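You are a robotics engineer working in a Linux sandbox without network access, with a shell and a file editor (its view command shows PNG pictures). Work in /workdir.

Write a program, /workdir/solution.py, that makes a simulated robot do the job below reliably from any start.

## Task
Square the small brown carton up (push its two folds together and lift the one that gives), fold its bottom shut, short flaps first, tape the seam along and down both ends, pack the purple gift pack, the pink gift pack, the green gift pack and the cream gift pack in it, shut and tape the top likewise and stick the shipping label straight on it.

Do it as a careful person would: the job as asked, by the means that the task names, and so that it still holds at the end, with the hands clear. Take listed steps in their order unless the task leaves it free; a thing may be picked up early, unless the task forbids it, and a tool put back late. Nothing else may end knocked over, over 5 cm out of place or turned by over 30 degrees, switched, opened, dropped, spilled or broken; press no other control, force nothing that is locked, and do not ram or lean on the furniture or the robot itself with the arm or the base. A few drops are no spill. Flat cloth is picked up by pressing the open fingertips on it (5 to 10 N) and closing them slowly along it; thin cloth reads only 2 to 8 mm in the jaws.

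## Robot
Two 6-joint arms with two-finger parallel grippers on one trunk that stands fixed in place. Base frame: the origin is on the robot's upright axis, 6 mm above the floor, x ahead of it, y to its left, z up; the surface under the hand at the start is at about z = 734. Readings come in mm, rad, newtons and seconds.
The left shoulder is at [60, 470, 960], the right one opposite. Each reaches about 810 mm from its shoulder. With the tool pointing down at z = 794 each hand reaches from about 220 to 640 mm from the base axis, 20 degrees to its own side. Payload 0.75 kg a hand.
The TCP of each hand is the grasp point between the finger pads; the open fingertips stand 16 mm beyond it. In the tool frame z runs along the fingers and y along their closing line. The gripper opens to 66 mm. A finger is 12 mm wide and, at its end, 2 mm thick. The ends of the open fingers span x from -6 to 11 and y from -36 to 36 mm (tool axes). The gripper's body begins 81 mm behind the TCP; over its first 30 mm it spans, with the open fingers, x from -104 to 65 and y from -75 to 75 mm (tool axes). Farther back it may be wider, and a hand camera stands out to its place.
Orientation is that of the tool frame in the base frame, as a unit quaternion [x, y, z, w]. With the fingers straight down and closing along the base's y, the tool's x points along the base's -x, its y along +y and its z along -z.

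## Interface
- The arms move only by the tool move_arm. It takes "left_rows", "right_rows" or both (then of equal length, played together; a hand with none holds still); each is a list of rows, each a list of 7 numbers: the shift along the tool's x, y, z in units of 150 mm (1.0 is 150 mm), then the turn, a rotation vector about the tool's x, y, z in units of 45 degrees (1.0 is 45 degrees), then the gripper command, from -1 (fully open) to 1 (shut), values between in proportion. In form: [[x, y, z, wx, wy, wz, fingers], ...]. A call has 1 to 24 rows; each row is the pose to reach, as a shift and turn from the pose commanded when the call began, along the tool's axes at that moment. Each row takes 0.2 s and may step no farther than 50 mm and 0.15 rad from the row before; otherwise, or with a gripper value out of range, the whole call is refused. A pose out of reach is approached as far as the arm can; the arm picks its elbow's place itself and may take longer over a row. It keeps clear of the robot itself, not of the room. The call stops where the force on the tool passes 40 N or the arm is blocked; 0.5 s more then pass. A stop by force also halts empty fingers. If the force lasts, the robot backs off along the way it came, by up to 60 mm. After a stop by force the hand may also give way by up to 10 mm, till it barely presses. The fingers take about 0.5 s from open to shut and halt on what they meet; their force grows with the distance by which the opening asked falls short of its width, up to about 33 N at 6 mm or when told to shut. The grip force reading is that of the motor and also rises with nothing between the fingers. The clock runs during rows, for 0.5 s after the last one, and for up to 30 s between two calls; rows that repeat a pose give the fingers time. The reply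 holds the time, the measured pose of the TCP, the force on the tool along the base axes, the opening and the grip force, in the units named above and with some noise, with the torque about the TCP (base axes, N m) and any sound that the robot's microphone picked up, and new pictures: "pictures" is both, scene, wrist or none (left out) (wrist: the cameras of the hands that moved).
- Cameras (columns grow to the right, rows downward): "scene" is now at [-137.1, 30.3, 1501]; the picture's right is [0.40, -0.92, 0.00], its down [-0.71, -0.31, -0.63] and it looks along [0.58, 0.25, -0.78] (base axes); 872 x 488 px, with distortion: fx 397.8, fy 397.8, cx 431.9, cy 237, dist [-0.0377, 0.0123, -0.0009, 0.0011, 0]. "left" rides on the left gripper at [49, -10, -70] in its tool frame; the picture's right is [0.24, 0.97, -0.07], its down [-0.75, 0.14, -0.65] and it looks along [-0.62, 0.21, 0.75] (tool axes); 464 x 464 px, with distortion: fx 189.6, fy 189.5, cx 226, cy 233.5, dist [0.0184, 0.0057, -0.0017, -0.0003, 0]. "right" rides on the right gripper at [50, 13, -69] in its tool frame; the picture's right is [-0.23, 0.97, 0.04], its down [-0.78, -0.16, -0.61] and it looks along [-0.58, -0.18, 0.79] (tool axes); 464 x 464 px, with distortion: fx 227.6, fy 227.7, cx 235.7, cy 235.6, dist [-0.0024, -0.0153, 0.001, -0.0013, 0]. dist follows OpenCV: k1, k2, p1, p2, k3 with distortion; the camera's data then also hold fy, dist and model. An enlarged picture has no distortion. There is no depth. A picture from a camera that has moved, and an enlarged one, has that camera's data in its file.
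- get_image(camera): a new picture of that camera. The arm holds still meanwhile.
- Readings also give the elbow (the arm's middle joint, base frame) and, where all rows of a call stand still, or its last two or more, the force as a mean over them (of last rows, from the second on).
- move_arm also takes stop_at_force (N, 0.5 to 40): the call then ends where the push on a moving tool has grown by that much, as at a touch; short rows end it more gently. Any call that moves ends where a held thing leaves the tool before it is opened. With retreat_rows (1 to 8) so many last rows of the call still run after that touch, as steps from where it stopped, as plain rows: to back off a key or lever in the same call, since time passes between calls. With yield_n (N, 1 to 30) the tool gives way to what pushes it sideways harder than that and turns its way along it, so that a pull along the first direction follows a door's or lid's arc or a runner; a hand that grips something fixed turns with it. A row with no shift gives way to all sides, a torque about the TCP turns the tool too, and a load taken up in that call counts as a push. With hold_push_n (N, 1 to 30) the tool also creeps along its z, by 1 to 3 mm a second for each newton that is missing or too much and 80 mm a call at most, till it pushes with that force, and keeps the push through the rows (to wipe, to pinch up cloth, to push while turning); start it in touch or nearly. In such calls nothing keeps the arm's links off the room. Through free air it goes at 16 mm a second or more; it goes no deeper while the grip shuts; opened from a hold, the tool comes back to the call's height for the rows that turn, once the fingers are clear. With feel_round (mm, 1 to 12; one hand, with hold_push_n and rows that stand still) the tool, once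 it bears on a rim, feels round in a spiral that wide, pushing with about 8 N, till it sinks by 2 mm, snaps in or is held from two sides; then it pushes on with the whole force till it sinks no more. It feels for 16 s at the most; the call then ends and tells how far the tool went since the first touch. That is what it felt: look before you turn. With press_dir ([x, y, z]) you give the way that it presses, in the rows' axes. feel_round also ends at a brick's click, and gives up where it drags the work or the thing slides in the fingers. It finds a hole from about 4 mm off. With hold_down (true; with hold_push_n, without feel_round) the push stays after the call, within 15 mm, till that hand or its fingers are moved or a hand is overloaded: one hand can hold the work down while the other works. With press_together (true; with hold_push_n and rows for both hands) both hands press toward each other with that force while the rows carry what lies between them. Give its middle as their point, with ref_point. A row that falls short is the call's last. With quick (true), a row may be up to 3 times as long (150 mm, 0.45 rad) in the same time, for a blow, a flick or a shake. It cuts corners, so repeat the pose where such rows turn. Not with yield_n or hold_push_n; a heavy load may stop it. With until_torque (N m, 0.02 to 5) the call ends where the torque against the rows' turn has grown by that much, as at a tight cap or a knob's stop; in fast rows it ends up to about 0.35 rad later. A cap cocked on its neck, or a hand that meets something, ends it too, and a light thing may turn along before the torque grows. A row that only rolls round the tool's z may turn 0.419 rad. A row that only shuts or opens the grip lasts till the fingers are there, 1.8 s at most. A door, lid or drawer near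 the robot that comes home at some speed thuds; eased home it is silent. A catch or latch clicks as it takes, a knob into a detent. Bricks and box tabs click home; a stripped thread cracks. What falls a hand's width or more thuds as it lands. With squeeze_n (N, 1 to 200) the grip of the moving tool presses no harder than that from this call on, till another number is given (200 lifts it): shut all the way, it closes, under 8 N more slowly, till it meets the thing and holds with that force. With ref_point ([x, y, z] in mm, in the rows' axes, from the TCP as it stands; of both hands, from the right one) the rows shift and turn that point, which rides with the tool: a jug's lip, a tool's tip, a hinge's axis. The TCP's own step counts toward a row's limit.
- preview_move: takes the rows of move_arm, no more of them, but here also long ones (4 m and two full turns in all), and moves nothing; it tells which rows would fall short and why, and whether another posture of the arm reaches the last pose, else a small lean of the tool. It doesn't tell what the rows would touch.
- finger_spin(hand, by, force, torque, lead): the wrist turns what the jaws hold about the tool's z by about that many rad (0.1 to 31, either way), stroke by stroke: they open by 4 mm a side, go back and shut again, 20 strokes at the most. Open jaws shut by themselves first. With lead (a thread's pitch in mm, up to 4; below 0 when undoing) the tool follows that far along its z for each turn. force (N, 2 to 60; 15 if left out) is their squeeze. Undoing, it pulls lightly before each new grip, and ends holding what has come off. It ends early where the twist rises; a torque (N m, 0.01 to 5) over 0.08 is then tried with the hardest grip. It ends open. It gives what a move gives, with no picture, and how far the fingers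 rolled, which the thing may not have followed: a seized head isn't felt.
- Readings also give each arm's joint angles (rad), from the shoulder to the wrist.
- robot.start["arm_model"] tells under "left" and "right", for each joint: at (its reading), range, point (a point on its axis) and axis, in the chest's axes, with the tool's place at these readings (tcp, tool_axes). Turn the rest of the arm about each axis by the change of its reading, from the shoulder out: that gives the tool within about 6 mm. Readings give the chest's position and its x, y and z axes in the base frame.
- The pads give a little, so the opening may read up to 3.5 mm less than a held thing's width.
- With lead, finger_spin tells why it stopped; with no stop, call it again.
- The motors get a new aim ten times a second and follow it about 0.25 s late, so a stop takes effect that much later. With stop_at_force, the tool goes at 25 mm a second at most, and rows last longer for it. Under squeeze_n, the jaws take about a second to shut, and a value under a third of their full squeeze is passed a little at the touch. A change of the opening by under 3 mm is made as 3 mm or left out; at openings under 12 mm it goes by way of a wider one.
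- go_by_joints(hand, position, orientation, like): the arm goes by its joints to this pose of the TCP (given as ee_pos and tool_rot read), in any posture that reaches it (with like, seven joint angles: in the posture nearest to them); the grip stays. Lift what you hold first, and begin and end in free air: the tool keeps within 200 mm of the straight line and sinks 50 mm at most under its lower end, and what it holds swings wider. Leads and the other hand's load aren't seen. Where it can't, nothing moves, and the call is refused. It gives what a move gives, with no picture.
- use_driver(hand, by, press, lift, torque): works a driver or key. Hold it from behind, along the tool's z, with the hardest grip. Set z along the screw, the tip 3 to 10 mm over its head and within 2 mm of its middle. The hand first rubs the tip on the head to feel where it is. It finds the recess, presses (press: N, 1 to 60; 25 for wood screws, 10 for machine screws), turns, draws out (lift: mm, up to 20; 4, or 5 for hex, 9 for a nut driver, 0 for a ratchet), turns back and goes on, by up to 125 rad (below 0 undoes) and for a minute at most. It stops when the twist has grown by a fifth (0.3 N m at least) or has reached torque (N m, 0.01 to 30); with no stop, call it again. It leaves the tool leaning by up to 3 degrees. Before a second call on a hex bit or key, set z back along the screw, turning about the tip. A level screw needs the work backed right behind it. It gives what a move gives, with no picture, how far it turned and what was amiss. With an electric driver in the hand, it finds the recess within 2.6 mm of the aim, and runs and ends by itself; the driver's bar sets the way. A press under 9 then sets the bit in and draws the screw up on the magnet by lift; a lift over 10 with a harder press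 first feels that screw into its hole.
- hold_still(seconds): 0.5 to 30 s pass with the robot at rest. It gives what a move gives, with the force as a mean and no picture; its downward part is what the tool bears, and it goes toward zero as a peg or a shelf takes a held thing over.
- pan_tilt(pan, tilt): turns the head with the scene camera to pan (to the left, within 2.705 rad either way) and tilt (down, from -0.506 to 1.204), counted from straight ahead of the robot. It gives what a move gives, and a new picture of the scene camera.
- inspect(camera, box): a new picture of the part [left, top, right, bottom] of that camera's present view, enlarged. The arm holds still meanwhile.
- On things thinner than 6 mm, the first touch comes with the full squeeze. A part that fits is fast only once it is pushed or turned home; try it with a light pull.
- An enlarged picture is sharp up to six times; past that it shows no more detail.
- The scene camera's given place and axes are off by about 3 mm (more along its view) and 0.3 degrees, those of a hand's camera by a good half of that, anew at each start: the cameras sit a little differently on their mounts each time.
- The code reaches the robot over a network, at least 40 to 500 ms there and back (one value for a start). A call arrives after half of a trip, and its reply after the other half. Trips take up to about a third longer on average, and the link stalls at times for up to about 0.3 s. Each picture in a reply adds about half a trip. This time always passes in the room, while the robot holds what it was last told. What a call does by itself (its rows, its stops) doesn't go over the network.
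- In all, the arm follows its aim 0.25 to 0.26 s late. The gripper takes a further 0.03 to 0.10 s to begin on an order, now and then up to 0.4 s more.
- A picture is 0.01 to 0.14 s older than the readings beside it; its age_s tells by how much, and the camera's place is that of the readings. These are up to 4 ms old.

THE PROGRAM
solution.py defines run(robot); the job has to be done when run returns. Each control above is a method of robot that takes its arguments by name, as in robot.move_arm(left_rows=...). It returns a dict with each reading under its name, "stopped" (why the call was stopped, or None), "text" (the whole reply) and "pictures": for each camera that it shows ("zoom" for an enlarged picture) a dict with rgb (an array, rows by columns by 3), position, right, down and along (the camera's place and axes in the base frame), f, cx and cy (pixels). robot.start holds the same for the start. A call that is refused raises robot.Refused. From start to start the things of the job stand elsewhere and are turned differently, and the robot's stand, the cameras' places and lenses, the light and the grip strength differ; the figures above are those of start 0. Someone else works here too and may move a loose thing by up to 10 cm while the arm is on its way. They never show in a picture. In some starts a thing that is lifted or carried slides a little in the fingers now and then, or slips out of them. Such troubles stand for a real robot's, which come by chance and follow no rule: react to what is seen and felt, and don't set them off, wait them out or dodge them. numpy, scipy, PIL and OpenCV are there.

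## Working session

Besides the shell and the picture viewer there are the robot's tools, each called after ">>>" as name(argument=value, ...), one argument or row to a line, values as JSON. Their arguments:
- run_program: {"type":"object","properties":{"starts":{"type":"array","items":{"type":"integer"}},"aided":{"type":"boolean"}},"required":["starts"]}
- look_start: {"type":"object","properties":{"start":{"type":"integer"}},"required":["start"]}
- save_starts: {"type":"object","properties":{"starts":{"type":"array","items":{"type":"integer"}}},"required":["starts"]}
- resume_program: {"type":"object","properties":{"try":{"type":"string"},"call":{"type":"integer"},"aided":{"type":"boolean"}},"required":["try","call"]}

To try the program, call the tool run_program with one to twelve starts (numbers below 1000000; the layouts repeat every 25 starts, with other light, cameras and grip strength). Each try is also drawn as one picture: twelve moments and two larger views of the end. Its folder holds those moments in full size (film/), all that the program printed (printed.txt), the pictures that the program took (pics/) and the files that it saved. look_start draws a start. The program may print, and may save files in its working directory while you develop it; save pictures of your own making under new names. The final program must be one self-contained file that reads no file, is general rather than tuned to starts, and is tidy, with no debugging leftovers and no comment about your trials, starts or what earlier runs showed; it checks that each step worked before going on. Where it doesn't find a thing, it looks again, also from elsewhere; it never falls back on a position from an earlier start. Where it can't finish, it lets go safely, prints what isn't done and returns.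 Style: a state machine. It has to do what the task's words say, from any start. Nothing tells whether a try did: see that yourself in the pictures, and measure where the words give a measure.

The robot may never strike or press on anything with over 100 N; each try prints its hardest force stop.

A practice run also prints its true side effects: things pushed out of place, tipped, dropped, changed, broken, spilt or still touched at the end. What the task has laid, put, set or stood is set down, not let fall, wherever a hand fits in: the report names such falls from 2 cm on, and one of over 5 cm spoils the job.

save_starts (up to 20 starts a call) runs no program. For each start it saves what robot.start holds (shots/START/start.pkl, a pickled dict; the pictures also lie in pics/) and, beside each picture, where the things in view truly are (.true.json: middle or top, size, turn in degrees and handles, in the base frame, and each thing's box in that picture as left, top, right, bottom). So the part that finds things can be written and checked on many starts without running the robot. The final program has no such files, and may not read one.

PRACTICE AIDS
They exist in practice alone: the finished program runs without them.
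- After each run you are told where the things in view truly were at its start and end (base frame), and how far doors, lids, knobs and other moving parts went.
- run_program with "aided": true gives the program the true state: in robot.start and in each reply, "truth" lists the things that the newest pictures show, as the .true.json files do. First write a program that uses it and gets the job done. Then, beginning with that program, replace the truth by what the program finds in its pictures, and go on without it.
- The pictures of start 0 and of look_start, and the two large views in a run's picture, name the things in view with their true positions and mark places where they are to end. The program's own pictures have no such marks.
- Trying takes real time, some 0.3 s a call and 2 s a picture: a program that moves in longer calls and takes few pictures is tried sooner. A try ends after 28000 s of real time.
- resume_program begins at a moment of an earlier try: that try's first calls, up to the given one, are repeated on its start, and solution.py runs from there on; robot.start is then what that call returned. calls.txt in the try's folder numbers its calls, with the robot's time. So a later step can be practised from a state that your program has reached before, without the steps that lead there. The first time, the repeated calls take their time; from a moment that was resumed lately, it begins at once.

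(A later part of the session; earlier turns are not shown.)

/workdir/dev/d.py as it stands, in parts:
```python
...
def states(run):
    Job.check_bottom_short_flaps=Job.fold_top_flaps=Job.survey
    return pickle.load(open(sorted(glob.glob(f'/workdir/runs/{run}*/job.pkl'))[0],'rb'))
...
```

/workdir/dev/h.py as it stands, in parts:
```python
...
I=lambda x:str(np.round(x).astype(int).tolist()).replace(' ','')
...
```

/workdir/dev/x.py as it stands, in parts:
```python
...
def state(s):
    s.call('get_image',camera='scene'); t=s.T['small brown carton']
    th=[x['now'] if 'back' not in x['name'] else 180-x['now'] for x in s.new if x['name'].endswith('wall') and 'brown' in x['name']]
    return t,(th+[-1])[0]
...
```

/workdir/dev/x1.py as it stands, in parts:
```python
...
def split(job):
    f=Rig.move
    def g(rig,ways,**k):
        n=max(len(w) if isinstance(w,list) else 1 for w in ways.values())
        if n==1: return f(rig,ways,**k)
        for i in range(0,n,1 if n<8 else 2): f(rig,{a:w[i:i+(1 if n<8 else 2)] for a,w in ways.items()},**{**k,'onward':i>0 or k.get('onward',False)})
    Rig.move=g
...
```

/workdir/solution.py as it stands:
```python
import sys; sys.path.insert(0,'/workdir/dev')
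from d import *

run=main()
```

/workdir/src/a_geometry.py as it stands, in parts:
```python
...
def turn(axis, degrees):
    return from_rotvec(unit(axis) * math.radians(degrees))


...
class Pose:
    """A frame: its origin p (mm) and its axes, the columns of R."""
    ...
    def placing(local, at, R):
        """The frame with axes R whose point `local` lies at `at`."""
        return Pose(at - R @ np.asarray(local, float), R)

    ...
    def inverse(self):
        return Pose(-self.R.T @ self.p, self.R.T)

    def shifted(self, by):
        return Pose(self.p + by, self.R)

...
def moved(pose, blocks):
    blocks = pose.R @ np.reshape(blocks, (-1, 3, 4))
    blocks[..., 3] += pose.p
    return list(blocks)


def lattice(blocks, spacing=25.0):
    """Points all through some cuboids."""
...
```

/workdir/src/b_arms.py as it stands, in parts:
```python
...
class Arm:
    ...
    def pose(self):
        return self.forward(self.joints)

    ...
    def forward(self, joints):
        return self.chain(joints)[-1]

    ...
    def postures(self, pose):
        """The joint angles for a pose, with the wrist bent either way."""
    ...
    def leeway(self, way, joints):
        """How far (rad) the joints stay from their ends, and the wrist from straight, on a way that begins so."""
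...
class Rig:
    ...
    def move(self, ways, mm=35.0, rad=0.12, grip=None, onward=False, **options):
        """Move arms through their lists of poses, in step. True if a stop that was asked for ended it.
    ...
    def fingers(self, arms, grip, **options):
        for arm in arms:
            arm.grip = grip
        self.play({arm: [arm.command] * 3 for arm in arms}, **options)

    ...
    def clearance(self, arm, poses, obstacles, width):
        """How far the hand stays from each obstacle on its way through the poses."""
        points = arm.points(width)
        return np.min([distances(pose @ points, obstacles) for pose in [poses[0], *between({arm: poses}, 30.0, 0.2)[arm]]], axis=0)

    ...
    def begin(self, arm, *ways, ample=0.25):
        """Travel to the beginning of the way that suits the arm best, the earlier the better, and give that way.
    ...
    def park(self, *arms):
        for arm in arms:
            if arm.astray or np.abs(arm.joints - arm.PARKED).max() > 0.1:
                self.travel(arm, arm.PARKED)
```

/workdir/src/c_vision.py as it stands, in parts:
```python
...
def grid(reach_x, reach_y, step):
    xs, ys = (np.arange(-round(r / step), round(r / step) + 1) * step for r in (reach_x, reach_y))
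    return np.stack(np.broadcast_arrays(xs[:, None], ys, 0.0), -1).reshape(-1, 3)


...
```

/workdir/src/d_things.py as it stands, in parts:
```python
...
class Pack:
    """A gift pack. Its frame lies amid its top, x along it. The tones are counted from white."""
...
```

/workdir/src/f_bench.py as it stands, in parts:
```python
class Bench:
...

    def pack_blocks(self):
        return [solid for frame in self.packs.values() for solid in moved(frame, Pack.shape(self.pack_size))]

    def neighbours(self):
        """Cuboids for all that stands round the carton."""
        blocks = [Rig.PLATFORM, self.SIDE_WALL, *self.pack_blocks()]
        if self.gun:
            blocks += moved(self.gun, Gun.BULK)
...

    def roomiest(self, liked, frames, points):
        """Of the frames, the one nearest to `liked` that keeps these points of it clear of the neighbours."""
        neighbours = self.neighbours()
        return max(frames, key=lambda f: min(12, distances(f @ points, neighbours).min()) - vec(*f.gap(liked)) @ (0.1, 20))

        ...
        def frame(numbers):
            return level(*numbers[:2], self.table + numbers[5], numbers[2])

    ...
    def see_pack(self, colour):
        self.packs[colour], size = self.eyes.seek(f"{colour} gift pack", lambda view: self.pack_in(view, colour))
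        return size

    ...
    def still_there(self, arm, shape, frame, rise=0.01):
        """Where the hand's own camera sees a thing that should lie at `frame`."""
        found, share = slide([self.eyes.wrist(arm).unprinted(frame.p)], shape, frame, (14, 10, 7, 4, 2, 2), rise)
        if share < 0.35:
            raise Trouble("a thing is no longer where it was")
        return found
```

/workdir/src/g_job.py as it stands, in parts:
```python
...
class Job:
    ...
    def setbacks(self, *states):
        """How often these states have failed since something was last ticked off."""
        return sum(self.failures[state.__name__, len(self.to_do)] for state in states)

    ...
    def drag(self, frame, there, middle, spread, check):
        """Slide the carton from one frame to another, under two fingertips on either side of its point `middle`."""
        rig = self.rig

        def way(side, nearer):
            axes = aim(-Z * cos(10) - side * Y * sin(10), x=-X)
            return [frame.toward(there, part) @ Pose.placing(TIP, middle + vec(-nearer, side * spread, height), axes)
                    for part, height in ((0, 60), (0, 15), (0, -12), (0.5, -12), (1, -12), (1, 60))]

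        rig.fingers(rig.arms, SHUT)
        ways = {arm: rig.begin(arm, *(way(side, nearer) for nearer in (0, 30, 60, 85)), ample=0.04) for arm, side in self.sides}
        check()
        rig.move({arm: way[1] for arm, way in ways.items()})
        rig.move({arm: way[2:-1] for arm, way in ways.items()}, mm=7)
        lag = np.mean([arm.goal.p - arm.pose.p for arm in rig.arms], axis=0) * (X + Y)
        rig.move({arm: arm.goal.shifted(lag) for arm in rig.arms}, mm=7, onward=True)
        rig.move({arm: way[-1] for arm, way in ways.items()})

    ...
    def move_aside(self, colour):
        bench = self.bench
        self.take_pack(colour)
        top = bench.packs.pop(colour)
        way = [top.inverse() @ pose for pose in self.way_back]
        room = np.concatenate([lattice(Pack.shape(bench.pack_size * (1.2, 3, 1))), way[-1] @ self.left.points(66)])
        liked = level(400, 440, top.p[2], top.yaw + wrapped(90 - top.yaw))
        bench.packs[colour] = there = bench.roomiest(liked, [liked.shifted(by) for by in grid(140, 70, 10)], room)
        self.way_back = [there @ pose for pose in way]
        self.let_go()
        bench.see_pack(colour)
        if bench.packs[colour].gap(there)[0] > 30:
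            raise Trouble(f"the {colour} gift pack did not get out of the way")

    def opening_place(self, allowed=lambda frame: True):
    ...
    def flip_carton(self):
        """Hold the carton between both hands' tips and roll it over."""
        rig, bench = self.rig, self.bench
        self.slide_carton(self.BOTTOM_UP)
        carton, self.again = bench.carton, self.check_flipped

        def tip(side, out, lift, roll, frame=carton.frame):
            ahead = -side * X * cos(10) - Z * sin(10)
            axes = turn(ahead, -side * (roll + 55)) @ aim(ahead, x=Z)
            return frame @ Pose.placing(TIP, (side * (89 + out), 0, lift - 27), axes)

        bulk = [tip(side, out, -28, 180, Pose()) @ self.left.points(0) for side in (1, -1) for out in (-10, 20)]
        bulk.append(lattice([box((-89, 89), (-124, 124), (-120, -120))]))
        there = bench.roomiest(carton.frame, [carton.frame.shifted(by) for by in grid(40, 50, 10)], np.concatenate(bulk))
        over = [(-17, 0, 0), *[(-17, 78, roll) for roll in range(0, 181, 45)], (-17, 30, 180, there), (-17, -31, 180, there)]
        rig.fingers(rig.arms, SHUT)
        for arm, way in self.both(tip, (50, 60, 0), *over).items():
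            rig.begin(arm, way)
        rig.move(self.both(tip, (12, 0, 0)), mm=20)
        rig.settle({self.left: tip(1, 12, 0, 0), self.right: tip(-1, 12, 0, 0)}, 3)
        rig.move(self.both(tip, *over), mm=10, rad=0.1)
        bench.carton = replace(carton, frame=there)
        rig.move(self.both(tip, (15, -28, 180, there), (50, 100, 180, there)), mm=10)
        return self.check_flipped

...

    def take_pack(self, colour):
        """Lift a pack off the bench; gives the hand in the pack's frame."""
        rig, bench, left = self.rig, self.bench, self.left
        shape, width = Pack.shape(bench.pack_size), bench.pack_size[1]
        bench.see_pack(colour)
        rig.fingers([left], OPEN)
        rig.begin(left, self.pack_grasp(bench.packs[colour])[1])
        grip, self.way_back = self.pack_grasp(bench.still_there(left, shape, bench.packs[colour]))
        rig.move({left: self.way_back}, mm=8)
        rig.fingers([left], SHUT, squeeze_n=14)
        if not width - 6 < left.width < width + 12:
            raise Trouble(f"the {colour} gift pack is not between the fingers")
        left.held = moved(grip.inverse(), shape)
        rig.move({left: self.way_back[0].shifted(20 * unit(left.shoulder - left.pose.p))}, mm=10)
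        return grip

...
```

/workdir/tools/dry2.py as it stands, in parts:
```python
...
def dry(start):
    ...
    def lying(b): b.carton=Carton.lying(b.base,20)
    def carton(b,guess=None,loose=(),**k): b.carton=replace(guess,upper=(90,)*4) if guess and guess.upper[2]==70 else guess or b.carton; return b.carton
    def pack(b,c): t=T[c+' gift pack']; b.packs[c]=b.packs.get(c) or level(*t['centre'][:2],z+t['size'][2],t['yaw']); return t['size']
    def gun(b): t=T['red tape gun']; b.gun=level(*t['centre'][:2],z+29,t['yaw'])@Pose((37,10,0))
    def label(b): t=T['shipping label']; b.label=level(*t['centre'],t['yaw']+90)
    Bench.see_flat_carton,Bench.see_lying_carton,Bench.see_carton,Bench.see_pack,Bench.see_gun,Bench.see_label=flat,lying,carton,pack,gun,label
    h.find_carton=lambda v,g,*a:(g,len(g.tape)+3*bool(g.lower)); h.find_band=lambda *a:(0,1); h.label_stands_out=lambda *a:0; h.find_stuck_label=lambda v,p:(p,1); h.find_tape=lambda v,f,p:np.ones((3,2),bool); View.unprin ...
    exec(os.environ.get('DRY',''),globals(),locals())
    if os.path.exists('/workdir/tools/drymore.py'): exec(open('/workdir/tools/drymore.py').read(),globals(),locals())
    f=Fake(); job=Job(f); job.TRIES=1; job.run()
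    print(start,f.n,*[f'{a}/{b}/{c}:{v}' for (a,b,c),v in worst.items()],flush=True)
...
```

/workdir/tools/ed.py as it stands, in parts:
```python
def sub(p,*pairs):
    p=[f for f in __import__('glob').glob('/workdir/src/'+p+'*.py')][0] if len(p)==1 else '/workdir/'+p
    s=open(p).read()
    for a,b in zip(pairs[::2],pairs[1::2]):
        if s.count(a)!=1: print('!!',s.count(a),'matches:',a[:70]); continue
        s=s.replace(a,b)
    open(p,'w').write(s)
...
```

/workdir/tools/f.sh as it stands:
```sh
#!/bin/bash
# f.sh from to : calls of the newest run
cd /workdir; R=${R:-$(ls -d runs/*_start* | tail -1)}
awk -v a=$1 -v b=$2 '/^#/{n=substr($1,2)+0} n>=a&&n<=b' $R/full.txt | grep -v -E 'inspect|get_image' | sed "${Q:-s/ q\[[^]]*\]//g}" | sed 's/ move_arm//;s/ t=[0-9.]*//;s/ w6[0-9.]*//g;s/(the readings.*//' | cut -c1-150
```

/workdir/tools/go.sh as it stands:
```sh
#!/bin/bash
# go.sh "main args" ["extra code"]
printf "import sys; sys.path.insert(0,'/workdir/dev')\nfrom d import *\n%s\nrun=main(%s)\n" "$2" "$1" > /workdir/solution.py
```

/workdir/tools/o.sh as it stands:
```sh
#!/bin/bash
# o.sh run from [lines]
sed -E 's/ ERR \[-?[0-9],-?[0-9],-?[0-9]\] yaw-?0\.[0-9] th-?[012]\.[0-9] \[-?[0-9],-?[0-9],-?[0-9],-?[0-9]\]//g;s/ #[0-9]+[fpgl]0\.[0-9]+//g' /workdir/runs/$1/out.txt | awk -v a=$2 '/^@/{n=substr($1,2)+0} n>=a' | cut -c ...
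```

```bash
cd /workdir && cat > /tmp/fl.py <<'E'
import sys; sys.path.insert(0,'/workdir/dev')
from d import *
for R in sorted(glob.glob('/workdir/runs/1[012]*_start*')):
    try: S=states(R.split('/')[-1])
    except Exception: continue
    if int(R.split('/')[-1][:3]) not in(106,116,121): continue
    for k,v in S.items():
        try: job=pickle.loads(v)
        except Exception as e: continue
        if job.state and job.state.__name__=='flip_carton': break
    else: continue
    carton=job.bench.carton; r=job.right
    def tip(side,out,lift,roll,swing):
        ahead=turn(Z,swing)@(-side*X*cos(10)-Z*sin(10))
        return carton.frame@Pose.placing(TIP,(side*(89+out),0,lift-27),turn(ahead,-side*(roll+55))@aim(ahead,x=Z))
    o=[]
    for sw in(0,8,14):
        way=[tip(-1,50,60,0,sw),tip(-1,12,0,0,sw),tip(-1,-17,0,0,sw),tip(-1,0,78,0,0),tip(-1,0,78,45,0)]
        mot=[r.forward(r.postures(p)[1]-r.zero) for p in way]
        o.append(I([job.rig.clearance(r,way,[Rig.PLATFORM],0).min(),job.rig.clearance(r,mot,[Rig.PLATFORM],0).min(),job.rig.clearance(r,way,job.bench.neighbours()[1:],0).min(),100*max(r.leeway(way,q) for q in r.postures(way[0]))]))
    print(R[14:],k,I(carton.frame.p),*o)
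E
python3 /tmp/fl.py
```

```text
106_start28 249 [403,-27,878] [24,30,110,54] [39,44,90,60] [51,56,76,60]
106_start29 279 [397,-22,881] [14,3,18,50] [29,12,13,56] [42,25,10,57]
106_start30 247 [394,-21,882] [10,3,114,51] [25,18,96,57] [38,32,82,61]
106_start31 263 [403,-24,882] [19,24,50,52] [33,38,44,58] [46,50,43,64]
106_start33 247 [399,-22,870] [14,0,127,53] [26,13,109,59] [39,26,95,58]
116_start25 265 [401,-22,871] [18,24,17,53] [31,37,7,59] [43,48,1,59]
116_start26 319 [404,-25,873] [21,24,141,54] [34,38,126,57] [47,50,118,57]
116_start27 264 [400,-22,867] [15,12,19,52] [29,25,11,57] [42,37,4,57]
121_start29 316 [394,-22,882] [9,2,16,49] [24,8,12,54] [36,20,7,57]
121_start32 241 [399,-25,876] [13,14,49,51] [28,27,36,56] [39,40,28,57]
121_start34 239 [398,-21,885] [15,15,92,48] [29,28,72,54] [42,40,65,59]
121_start35 243 [396,-22,883] [11,7,26,51] [26,22,21,56] [38,34,20,62]
121_start36 291 [397,-24,880] [13,10,13,51] [28,23,12,57] [41,36,10,61]
121_start50 266 [400,-23,871] [16,21,18,51] [28,33,8,57] [40,44,3,60]
121_start51 239 [395,-23,874] [11,14,144,52] [25,28,129,56] [37,41,121,56]
121_start52 265 [397,-23,867] [12,8,18,51] [25,21,10,56] [38,33,5,57]
```

```bash
cd /workdir && sed -i 's/for sw in(0,8,14):/for sw,ph in((0,55),(10,65),(12,70),(14,75),(14,90)):/; s/(roll+55)/(roll+ph)/' /tmp/fl.py && python3 /tmp/fl.py | grep -E '29|25|30|36|33'
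```

```text
106_start28 249 [403,-27,878] [24,30,110,54] [42,49,88,61] [48,53,86,61] [51,56,84,60] [51,59,80,60]
106_start29 279 [397,-22,881] [14,3,18,50] [34,19,13,57] [38,23,10,57] [42,27,8,57] [43,31,14,57]
106_start30 247 [394,-21,882] [10,3,114,51] [32,25,94,59] [34,28,91,61] [39,33,89,61] [41,34,87,61]
106_start33 247 [399,-22,870] [14,0,127,53] [30,15,104,59] [36,22,100,59] [39,27,97,58] [39,25,91,58]
116_start25 265 [401,-22,871] [18,24,17,53] [34,41,6,61] [41,47,4,60] [44,49,1,60] [43,49,7,60]
116_start26 319 [404,-25,873] [21,24,141,54] [38,43,126,57] [44,47,125,57] [47,50,122,57] [47,52,120,58]
116_start27 264 [400,-22,867] [15,12,19,52] [33,28,9,57] [38,35,5,57] [43,37,4,57] [41,38,13,58]
121_start29 316 [394,-22,882] [9,2,16,49] [30,14,10,56] [33,19,8,57] [37,21,5,57] [39,28,11,57]
121_start32 241 [399,-25,876] [13,14,49,51] [31,34,38,57] [36,36,38,57] [39,40,39,57] [40,43,47,57]
121_start34 239 [398,-21,885] [15,15,92,48] [36,34,74,56] [39,37,73,58] [43,41,73,59] [46,45,76,59]
121_start35 243 [396,-22,883] [11,7,26,51] [32,24,23,58] [35,30,24,60] [39,33,24,62] [42,33,23,62]
121_start36 291 [397,-24,880] [13,10,13,51] [33,30,12,59] [37,34,12,61] [41,37,12,61] [42,42,16,61]
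121_start51 239 [395,-23,874] [11,14,144,52] [28,34,130,56] [34,37,128,56] [37,40,125,56] [38,43,123,57]
121_start52 265 [397,-23,867] [12,8,18,51] [29,25,8,56] [35,31,4,57] [39,33,4,57] [38,34,14,57]
```

```bash
cd /workdir && cat tools/ed.py | head -30 && cat > /tmp/e.py <<'E'
import sys; sys.path.insert(0,'/workdir/tools')
from ed import *
sub('g','''        """Hold the carton between both hands' tips and roll it over."""''','''        """Hold the carton between both hands' tips and roll it over. The right hand comes in askew, to clear the platform."""''',
'''        carton, self.again = bench.carton, self.check_flipped

        def tip(side, out, lift, roll, frame=carton.frame):
            ahead = -side * X * cos(10) - Z * sin(10)
''','''        carton, self.again = bench.carton, self.check_flipped
        askew = 8 + 5 * self.setbacks(self.flip_carton)

        def tip(side, out, lift, roll, frame=carton.frame):
            ahead = turn(Z, askew * (side < 0 and roll == 0)) @ (-side * X * cos(10) - Z * sin(10))
''',
'''        rig.move({arm: way[2:-1] for arm, way in ways.items()}, mm=7)
        lag''','''        rig.move({arm: way[2] for arm, way in ways.items()}, mm=4)
        rig.move({arm: way[3:-1] for arm, way in ways.items()}, mm=7, onward=True)
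        lag''',
'''        bench.see_pack(colour)
        rig.fingers([left], OPEN)
        rig.begin(left, self.pack_grasp''','''        bench.see_pack(colour)
        rig.fingers([left], OPEN)
        self.draw_near(colour)
        rig.begin(left, self.pack_grasp''',
'''    def take_pack(self, colour):''','''    def draw_near(self, colour):
        """Slide a pack that lies too far off for a sound grasp toward the arm, under the open fingertips."""
        rig, bench, left = self.rig, self.bench, self.left
        shape, top = Pack.shape(bench.pack_size), bench.packs[colour]
        along, across, _ = top.inverse() @ left.shoulder
        beyond = math.hypot(max(0, abs(along) - 140), across) - 560
        if beyond < 40:
            return
        near = np.sign(across) * Y
        frames = [top.shifted(beyond * top.R @ near + by) for by in ((0, 0, 0), *grid(30, 60, 10))]
        by = bench.roomiest(frames[0], frames, lattice(Pack.shape(bench.pack_size * (1, 1.6, 1))), colour).p - top.p
        hand = Pose.placing((10, 0, 16), -10 * near, aim(-Z * cos(30) - near * sin(30), x=near))
        rig.begin(left, [(top @ hand).shifted(35 * Z), top @ hand])
        hand = bench.still_there(left, shape, top) @ hand
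        rig.move({left: [hand.shifted(20 * Z), hand.shifted(-13 * Z)]}, mm=5)
        rig.move({left: hand.shifted(by - 11 * Z)}, mm=6, onward=True)
        rig.move({left: left.pose.shifted(70 * Z)}, mm=12)
        rig.park(left)
        bench.see_pack(colour)

    def take_pack(self, colour):''')
sub('f','''    def pack_blocks(self):
        return [solid for frame in self.packs.values() for solid in moved(frame, Pack.shape(self.pack_size))]

    def neighbours(self):
        """Cuboids for all that stands round the carton."""
        blocks = [Rig.PLATFORM, self.SIDE_WALL, *self.pack_blocks()]
''','''    def pack_blocks(self, but=None):
        return [solid for colour, top in self.packs.items() if colour != but for solid in moved(top, Pack.shape(self.pack_size))]

    def neighbours(self, pack=None):
        """Cuboids for all that stands round the carton, or round the pack of that colour."""
        blocks = [Rig.PLATFORM, self.SIDE_WALL, *self.pack_blocks(but=pack), *(self.carton.blocks() if pack else [])]
''','''    def roomiest(self, liked, frames, points):''','''    def roomiest(self, liked, frames, points, pack=None):''','''        neighbours = self.neighbours()
        return max(frames''','''        neighbours = self.neighbours(pack)
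        return max(frames''')
sub('g','''        top = bench.packs.pop(colour)
        way = [top.inv''','''        top = bench.packs[colour]
        way = [top.inv''','grid(140, 70, 10)], room)','grid(140, 70, 10)], room, colour)')
E
python3 /tmp/e.py; cat tools/dryall.sh; tools/go.sh "resume=('121_start51',349),until='fold_top_short_flaps'"
```

```text
def sub(p,*pairs):
    p=[f for f in __import__('glob').glob('/workdir/src/'+p+'*.py')][0] if len(p)==1 else '/workdir/'+p
    s=open(p).read()
    for a,b in zip(pairs[::2],pairs[1::2]):
        if s.count(a)!=1: print('!!',s.count(a),'matches:',a[:70]); continue
        s=s.replace(a,b)
    open(p,'w').write(s)
def fn(p,name,new):
    """replace a whole def"""
    import re
    p=[f for f in __import__('glob').glob('/workdir/src/'+p+'*.py')][0]; s=open(p).read()
    m=re.search(r'^( *)def '+name+r'\(.*?\n(?=\n+(?:\1\S|\S)|\n*\Z)',s,re.S|re.M)
    s=s[:m.start()]+(new.strip('\n')+'\n' if new else '')+s[m.end()+(0 if new else 1):]; open(p,'w').write(s)
#!/bin/bash
cd /workdir; export OMP_NUM_THREADS=1 OPENBLAS_NUM_THREADS=1
(python3 tools/dry2.py 0 1 2 3 4 5 > /tmp/d1.txt 2>&1 & python3 tools/dry2.py 6 7 8 9 10 11 > /tmp/d2.txt 2>&1; wait); cat /tmp/d1.txt /tmp/d2.txt | sed -E 's/ [a-z_]+\/[lr]\/swing:| gz[^ ]*//g'
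```

>>> resume_program(
  try="121_start51",
  call=349,
)

```text
start 51: the program ran to its end; ended at 716 s after 31 calls; force stops 0; side effects: none; picture: runs/122_start51/film.png
truly, at the start (base frame, mm): small brown carton middle [378.0, 60.0, 737.0], turned -99.0 degrees; purple gift pack middle [364.0, 347.0, 752.0], turned -127.0 degrees; small brown carton inside top [334.0, 67.0, 824.0], turned -99.0 degrees; pink gift pack middle [479.0, 327.0, 752.0], turned -82.0 degrees; green gift pack middle [597.0, 325.0, 752.0], turned -115.0 degrees; cream gift pack middle [710.0, 328.0, 752.0], turned -96.0 degrees; shipping label middle [672.0, -265.0, 811.0], turned -93.0 degrees; small brown carton back bottom flap middle [260.0, -94.0, 747.0], turned to 0.0 degrees (shut 90.0, open 0.0); small brown carton back wall middle [352.0, -108.0, 747.0], turned to 178.0 degrees (shut 90.0, open 0.0); small brown carton front bottom flap middle [285.0, 74.0, 737.0], turned to 0.0 degrees (shut 90.0, open 0.0); small brown carton back top flap middle [445.0, -122.0, 747.0], turned to 0.0 degrees (shut 90.0, open 0.0); small brown carton left bottom flap middle [294.0, 108.0, 744.0], turned to 0.0 degrees (shut 90.0, open 0.0); small brown carton left wall middle [383.0, 95.0, 744.0], turned to 2.0 degrees (shut 90.0, open 0.0); small brown carton front top flap middle [471.0, 46.0, 737.0], turned to 0.0 degrees (shut 90.0, open 0.0); small brown carton left top flap middle [472.0, 81.0, 744.0], turned to 0.0 degrees (shut 90.0, open 0.0)
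truly, at the end (base frame, mm): small brown carton middle [347.0, -62.0, 788.0], turned 155.0 degrees; purple gift pack middle [328.0, 41.0, 759.0], turned -114.0 degrees; small brown carton inside top [384.0, 16.0, 743.0], turned 155.0 degrees; pink gift pack middle [384.0, 17.0, 756.0], turned -115.0 degrees; green gift pack middle [321.0, 51.0, 791.0], turned -116.0 degrees; cream gift pack middle [378.0, 28.0, 788.0], turned -116.0 degrees; shipping label middle [672.0, -265.0, 811.0], turned -93.0 degrees; red tape gun middle [447.0, -440.0, 765.0], turned 3.0 degrees; small brown carton back top flap middle [426.0, 115.0, 877.0], turned to -28.2 degrees (shut 90.0, open 0.0); small brown carton front top flap middle [339.0, -81.0, 877.0], turned to -28.0 degrees (shut 90.0, open 0.0)
truly, parts that move: small brown carton back bottom flap turns from 90 (shut) to 0 (open) degrees: 0 at the start, 0 to 90.4 on the way, 90.2 at the end; small brown carton back wall turns from 90 (shut) to 0 (open) degrees: 178 at the start, 45.4 to 178 on the way, 91 at the end; small brown carton front bottom flap turns from 90 (shut) to 0 (open) degrees: 0 at the start, 0 to 90.4 on the way, 90.2 at the end; small brown carton back top flap turns from 90 (shut) to 0 (open) degrees: 0 at the start, -48.8 to 1.5 on the way, -28.2 at the end; small brown carton left bottom flap turns from 90 (shut) to 0 (open) degrees: 0 at the start, -1.5 to 163.8 on the way, 90 at the end; small brown carton left wall turns from 90 (shut) to 0 (open) degrees: 2 at the start, 2 to 134.6 on the way, 89 at the end; small brown carton front top flap turns from 90 (shut) to 0 (open) degrees: 0 at the start, -48.5 to 4 on the way, -28 at the end; small brown carton left top flap turns from 90 (shut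) to 0 (open) degrees: 0 at the start, 0 to 0 on the way, 0 at the end
```

```bash
cd /workdir && tools/o.sh 122_start51 0; R=runs/122_start51 Q='s/xx//' tools/f.sh 353 372
```

```text
@349 pack_gift F20 3s #350C0.69 [381,12,791] yaw65.0 th91.7 [0,0,-30,-28] #355S0.75 #363S0.82 #369C0.63 [382,11,792] yaw64.9 th91.1 [-1,0,-30,-28] #371H0.73[-5,-1,3][0,-1,-1] #377S0.77
@380 END ['shut and tape its top']
#353 L746 l p[280,471,1078] F[5,-2,2] s0 q[0,-26,112,0,94,0]
#354 L733 l p[719,321,818] F[-11,2,2] s0 q[14,59,45,-5,48,10]
#356 L735 l p[731,316,790] F[-13,3,15] s0 q[14,64,41,-5,44,10]
#357 L736 l p[632,327,790] F[9,-2,2] s0 q[16,42,85,-13,22,20]
#358 L737 l p[631,326,857] F[-1,1,-4] s0 q[16,35,83,-9,31,16]
#359 L738 l p[285,471,1075] F[4,-1,2] s0 q[0,-25,112,0,93,0]
#362 L748 l p[613,317,806] F[-8,2,0] s0 q[11,50,60,13,63,-90]
#364 L750 l p[616,314,760] F[-1,1,6] s0 q[12,56,59,13,59,-91]
#365 L751 l p[616,315,759] F[2,1,13] w49.0 s13 q[12,56,60,14,59,-91]
#366 L755 l p[599,320,813] F[10,-2,-4] w49.0 s12 q[11,46,66,13,61,-91]
#367 L773 l p[423,135,1033] F[-5,4,-3] w49.0 s12 q[33,17,76,25,75,-72]
#368 L773 l p[373,3,953] F[-7,6,-3] w49.0 s12 q[48,36,60,25,74,-72]
#370 L775 l p[375,3,875] F[-5,8,0] w49.0 s12 q[52,44,58,11,74,-65]
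#372 L780 l p[375,8,798] F[1,-1,5] w49.0 s13 q[51,55,53,15,75,-67]
```

```bash
cd /workdir; tools/dryall.sh | cut -c1-200; tools/go.sh ""
```

```text
0 360 at/[350,130,-4]/:7 open_carton/l/pack[246]:7 open_carton/l/pack[250]:7 open_carton/r/gun[251]:5 open_carton/r/gun[254]:5 at/[365,-5,65]/:16 flip_carton/r/gun[665]:8 flip_carton/r/gun[667]:7 lay_
1 363 at/[380,90,0]/:18 at/[395,-25,65]/:44 at/[609,339,-96]/:38 lay_tape/r/plat[587]:7 lay_tape/r/plat[590]:-22 lay_tape/r/plat[592]:-19 take_label/r/feed[832]:-36 lab/[20,0,-1]/:
2 374 at/[350,110,-4]/:15 at/[370,120,-4]/:3 open_carton/r/gun[254]:7 at/[375,-15,65]/:15 lay_tape/r/plat[587]:3 lay_tape/r/plat[590]:-26 lay_tape/r/plat[592]:-24 take_label/r/feed[832]:-36 lab/[20,0,
3 360 at/[380,90,0]/:17 at/[395,-25,65]/:48 lay_tape/r/plat[590]:-17 lay_tape/r/plat[592]:-14 take_label/r/feed[832]:-36 lab/[20,0,-1]/:
4 387 at/[350,110,4]/:2 at/[400,470,90]/:15 at/[380,100,0]/:2 at/[500,490,90]/:8 at/[390,110,0]/:12 open_carton/r/gun[251]:2 open_carton/r/gun[254]:4 at/[385,-5,65]/:14 lay_tape/r/plat[590]:-14 lay_ta
5 364 at/[380,90,0]/:13 at/[395,-25,65]/:45 lay_tape/r/plat[590]:-13 lay_tape/r/plat[592]:-10 take_label/r/feed[832]:-36 lab/[20,0,-1]/:
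6 373 at/[380,90,0]/:24 at/[290,490,90]/:7 open_carton/r/gun[251]:3 open_carton/r/gun[254]:4 at/[395,-25,65]/:27 lay_tape/r/plat[590]:-11 lay_tape/r/plat[592]:-8 take_label/r/feed[832]:-36 lab/[20,0,-
7 360 at/[360,110,0]/:14 open_carton/r/gun[254]:7 at/[395,-25,65]/:16 lay_tape/r/plat[590]:-18 lay_tape/r/plat[592]:-15 take_label/r/feed[832]:-36 lab/[20,0,-1]/:
8 357 at/[380,50,0]/:15 at/[395,-25,65]/:45 lay_tape/r/plat[587]:2 lay_tape/r/plat[590]:-25 lay_tape/r/plat[592]:-25 take_label/r/feed[832]:-36 lab/[20,0,-1]/:
9 359 at/[380,90,0]/:35 open_carton/r/gun[251]:4 open_carton/r/gun[254]:5 at/[395,-25,65]/:54 lay_tape/r/plat[590]:-8 lay_tape/r/plat[592]:-5 take_label/r/feed[832]:-36 lab/[20,0,-1]/:
10 369 at/[380,110,0]/:13 open_carton/r/gun[254]:6 at/[395,-15,65]/:13 at/[595,205,-91]/:12 lay_tape/r/plat[590]:-14 lay_tape/r/plat[592]:-11 take_label/r/feed[832]:-35 lab/[35,0,-1]/:
11 366 at/[370,100,-4]/:11 open_carton/r/gun[254]:6 at/[385,-15,65]/:12 lay_tape/r/plat[590]:-13 lay_tape/r/plat[592]:-10 take_label/r/feed[832]:-36 lab/[20,0,-1]/:
```

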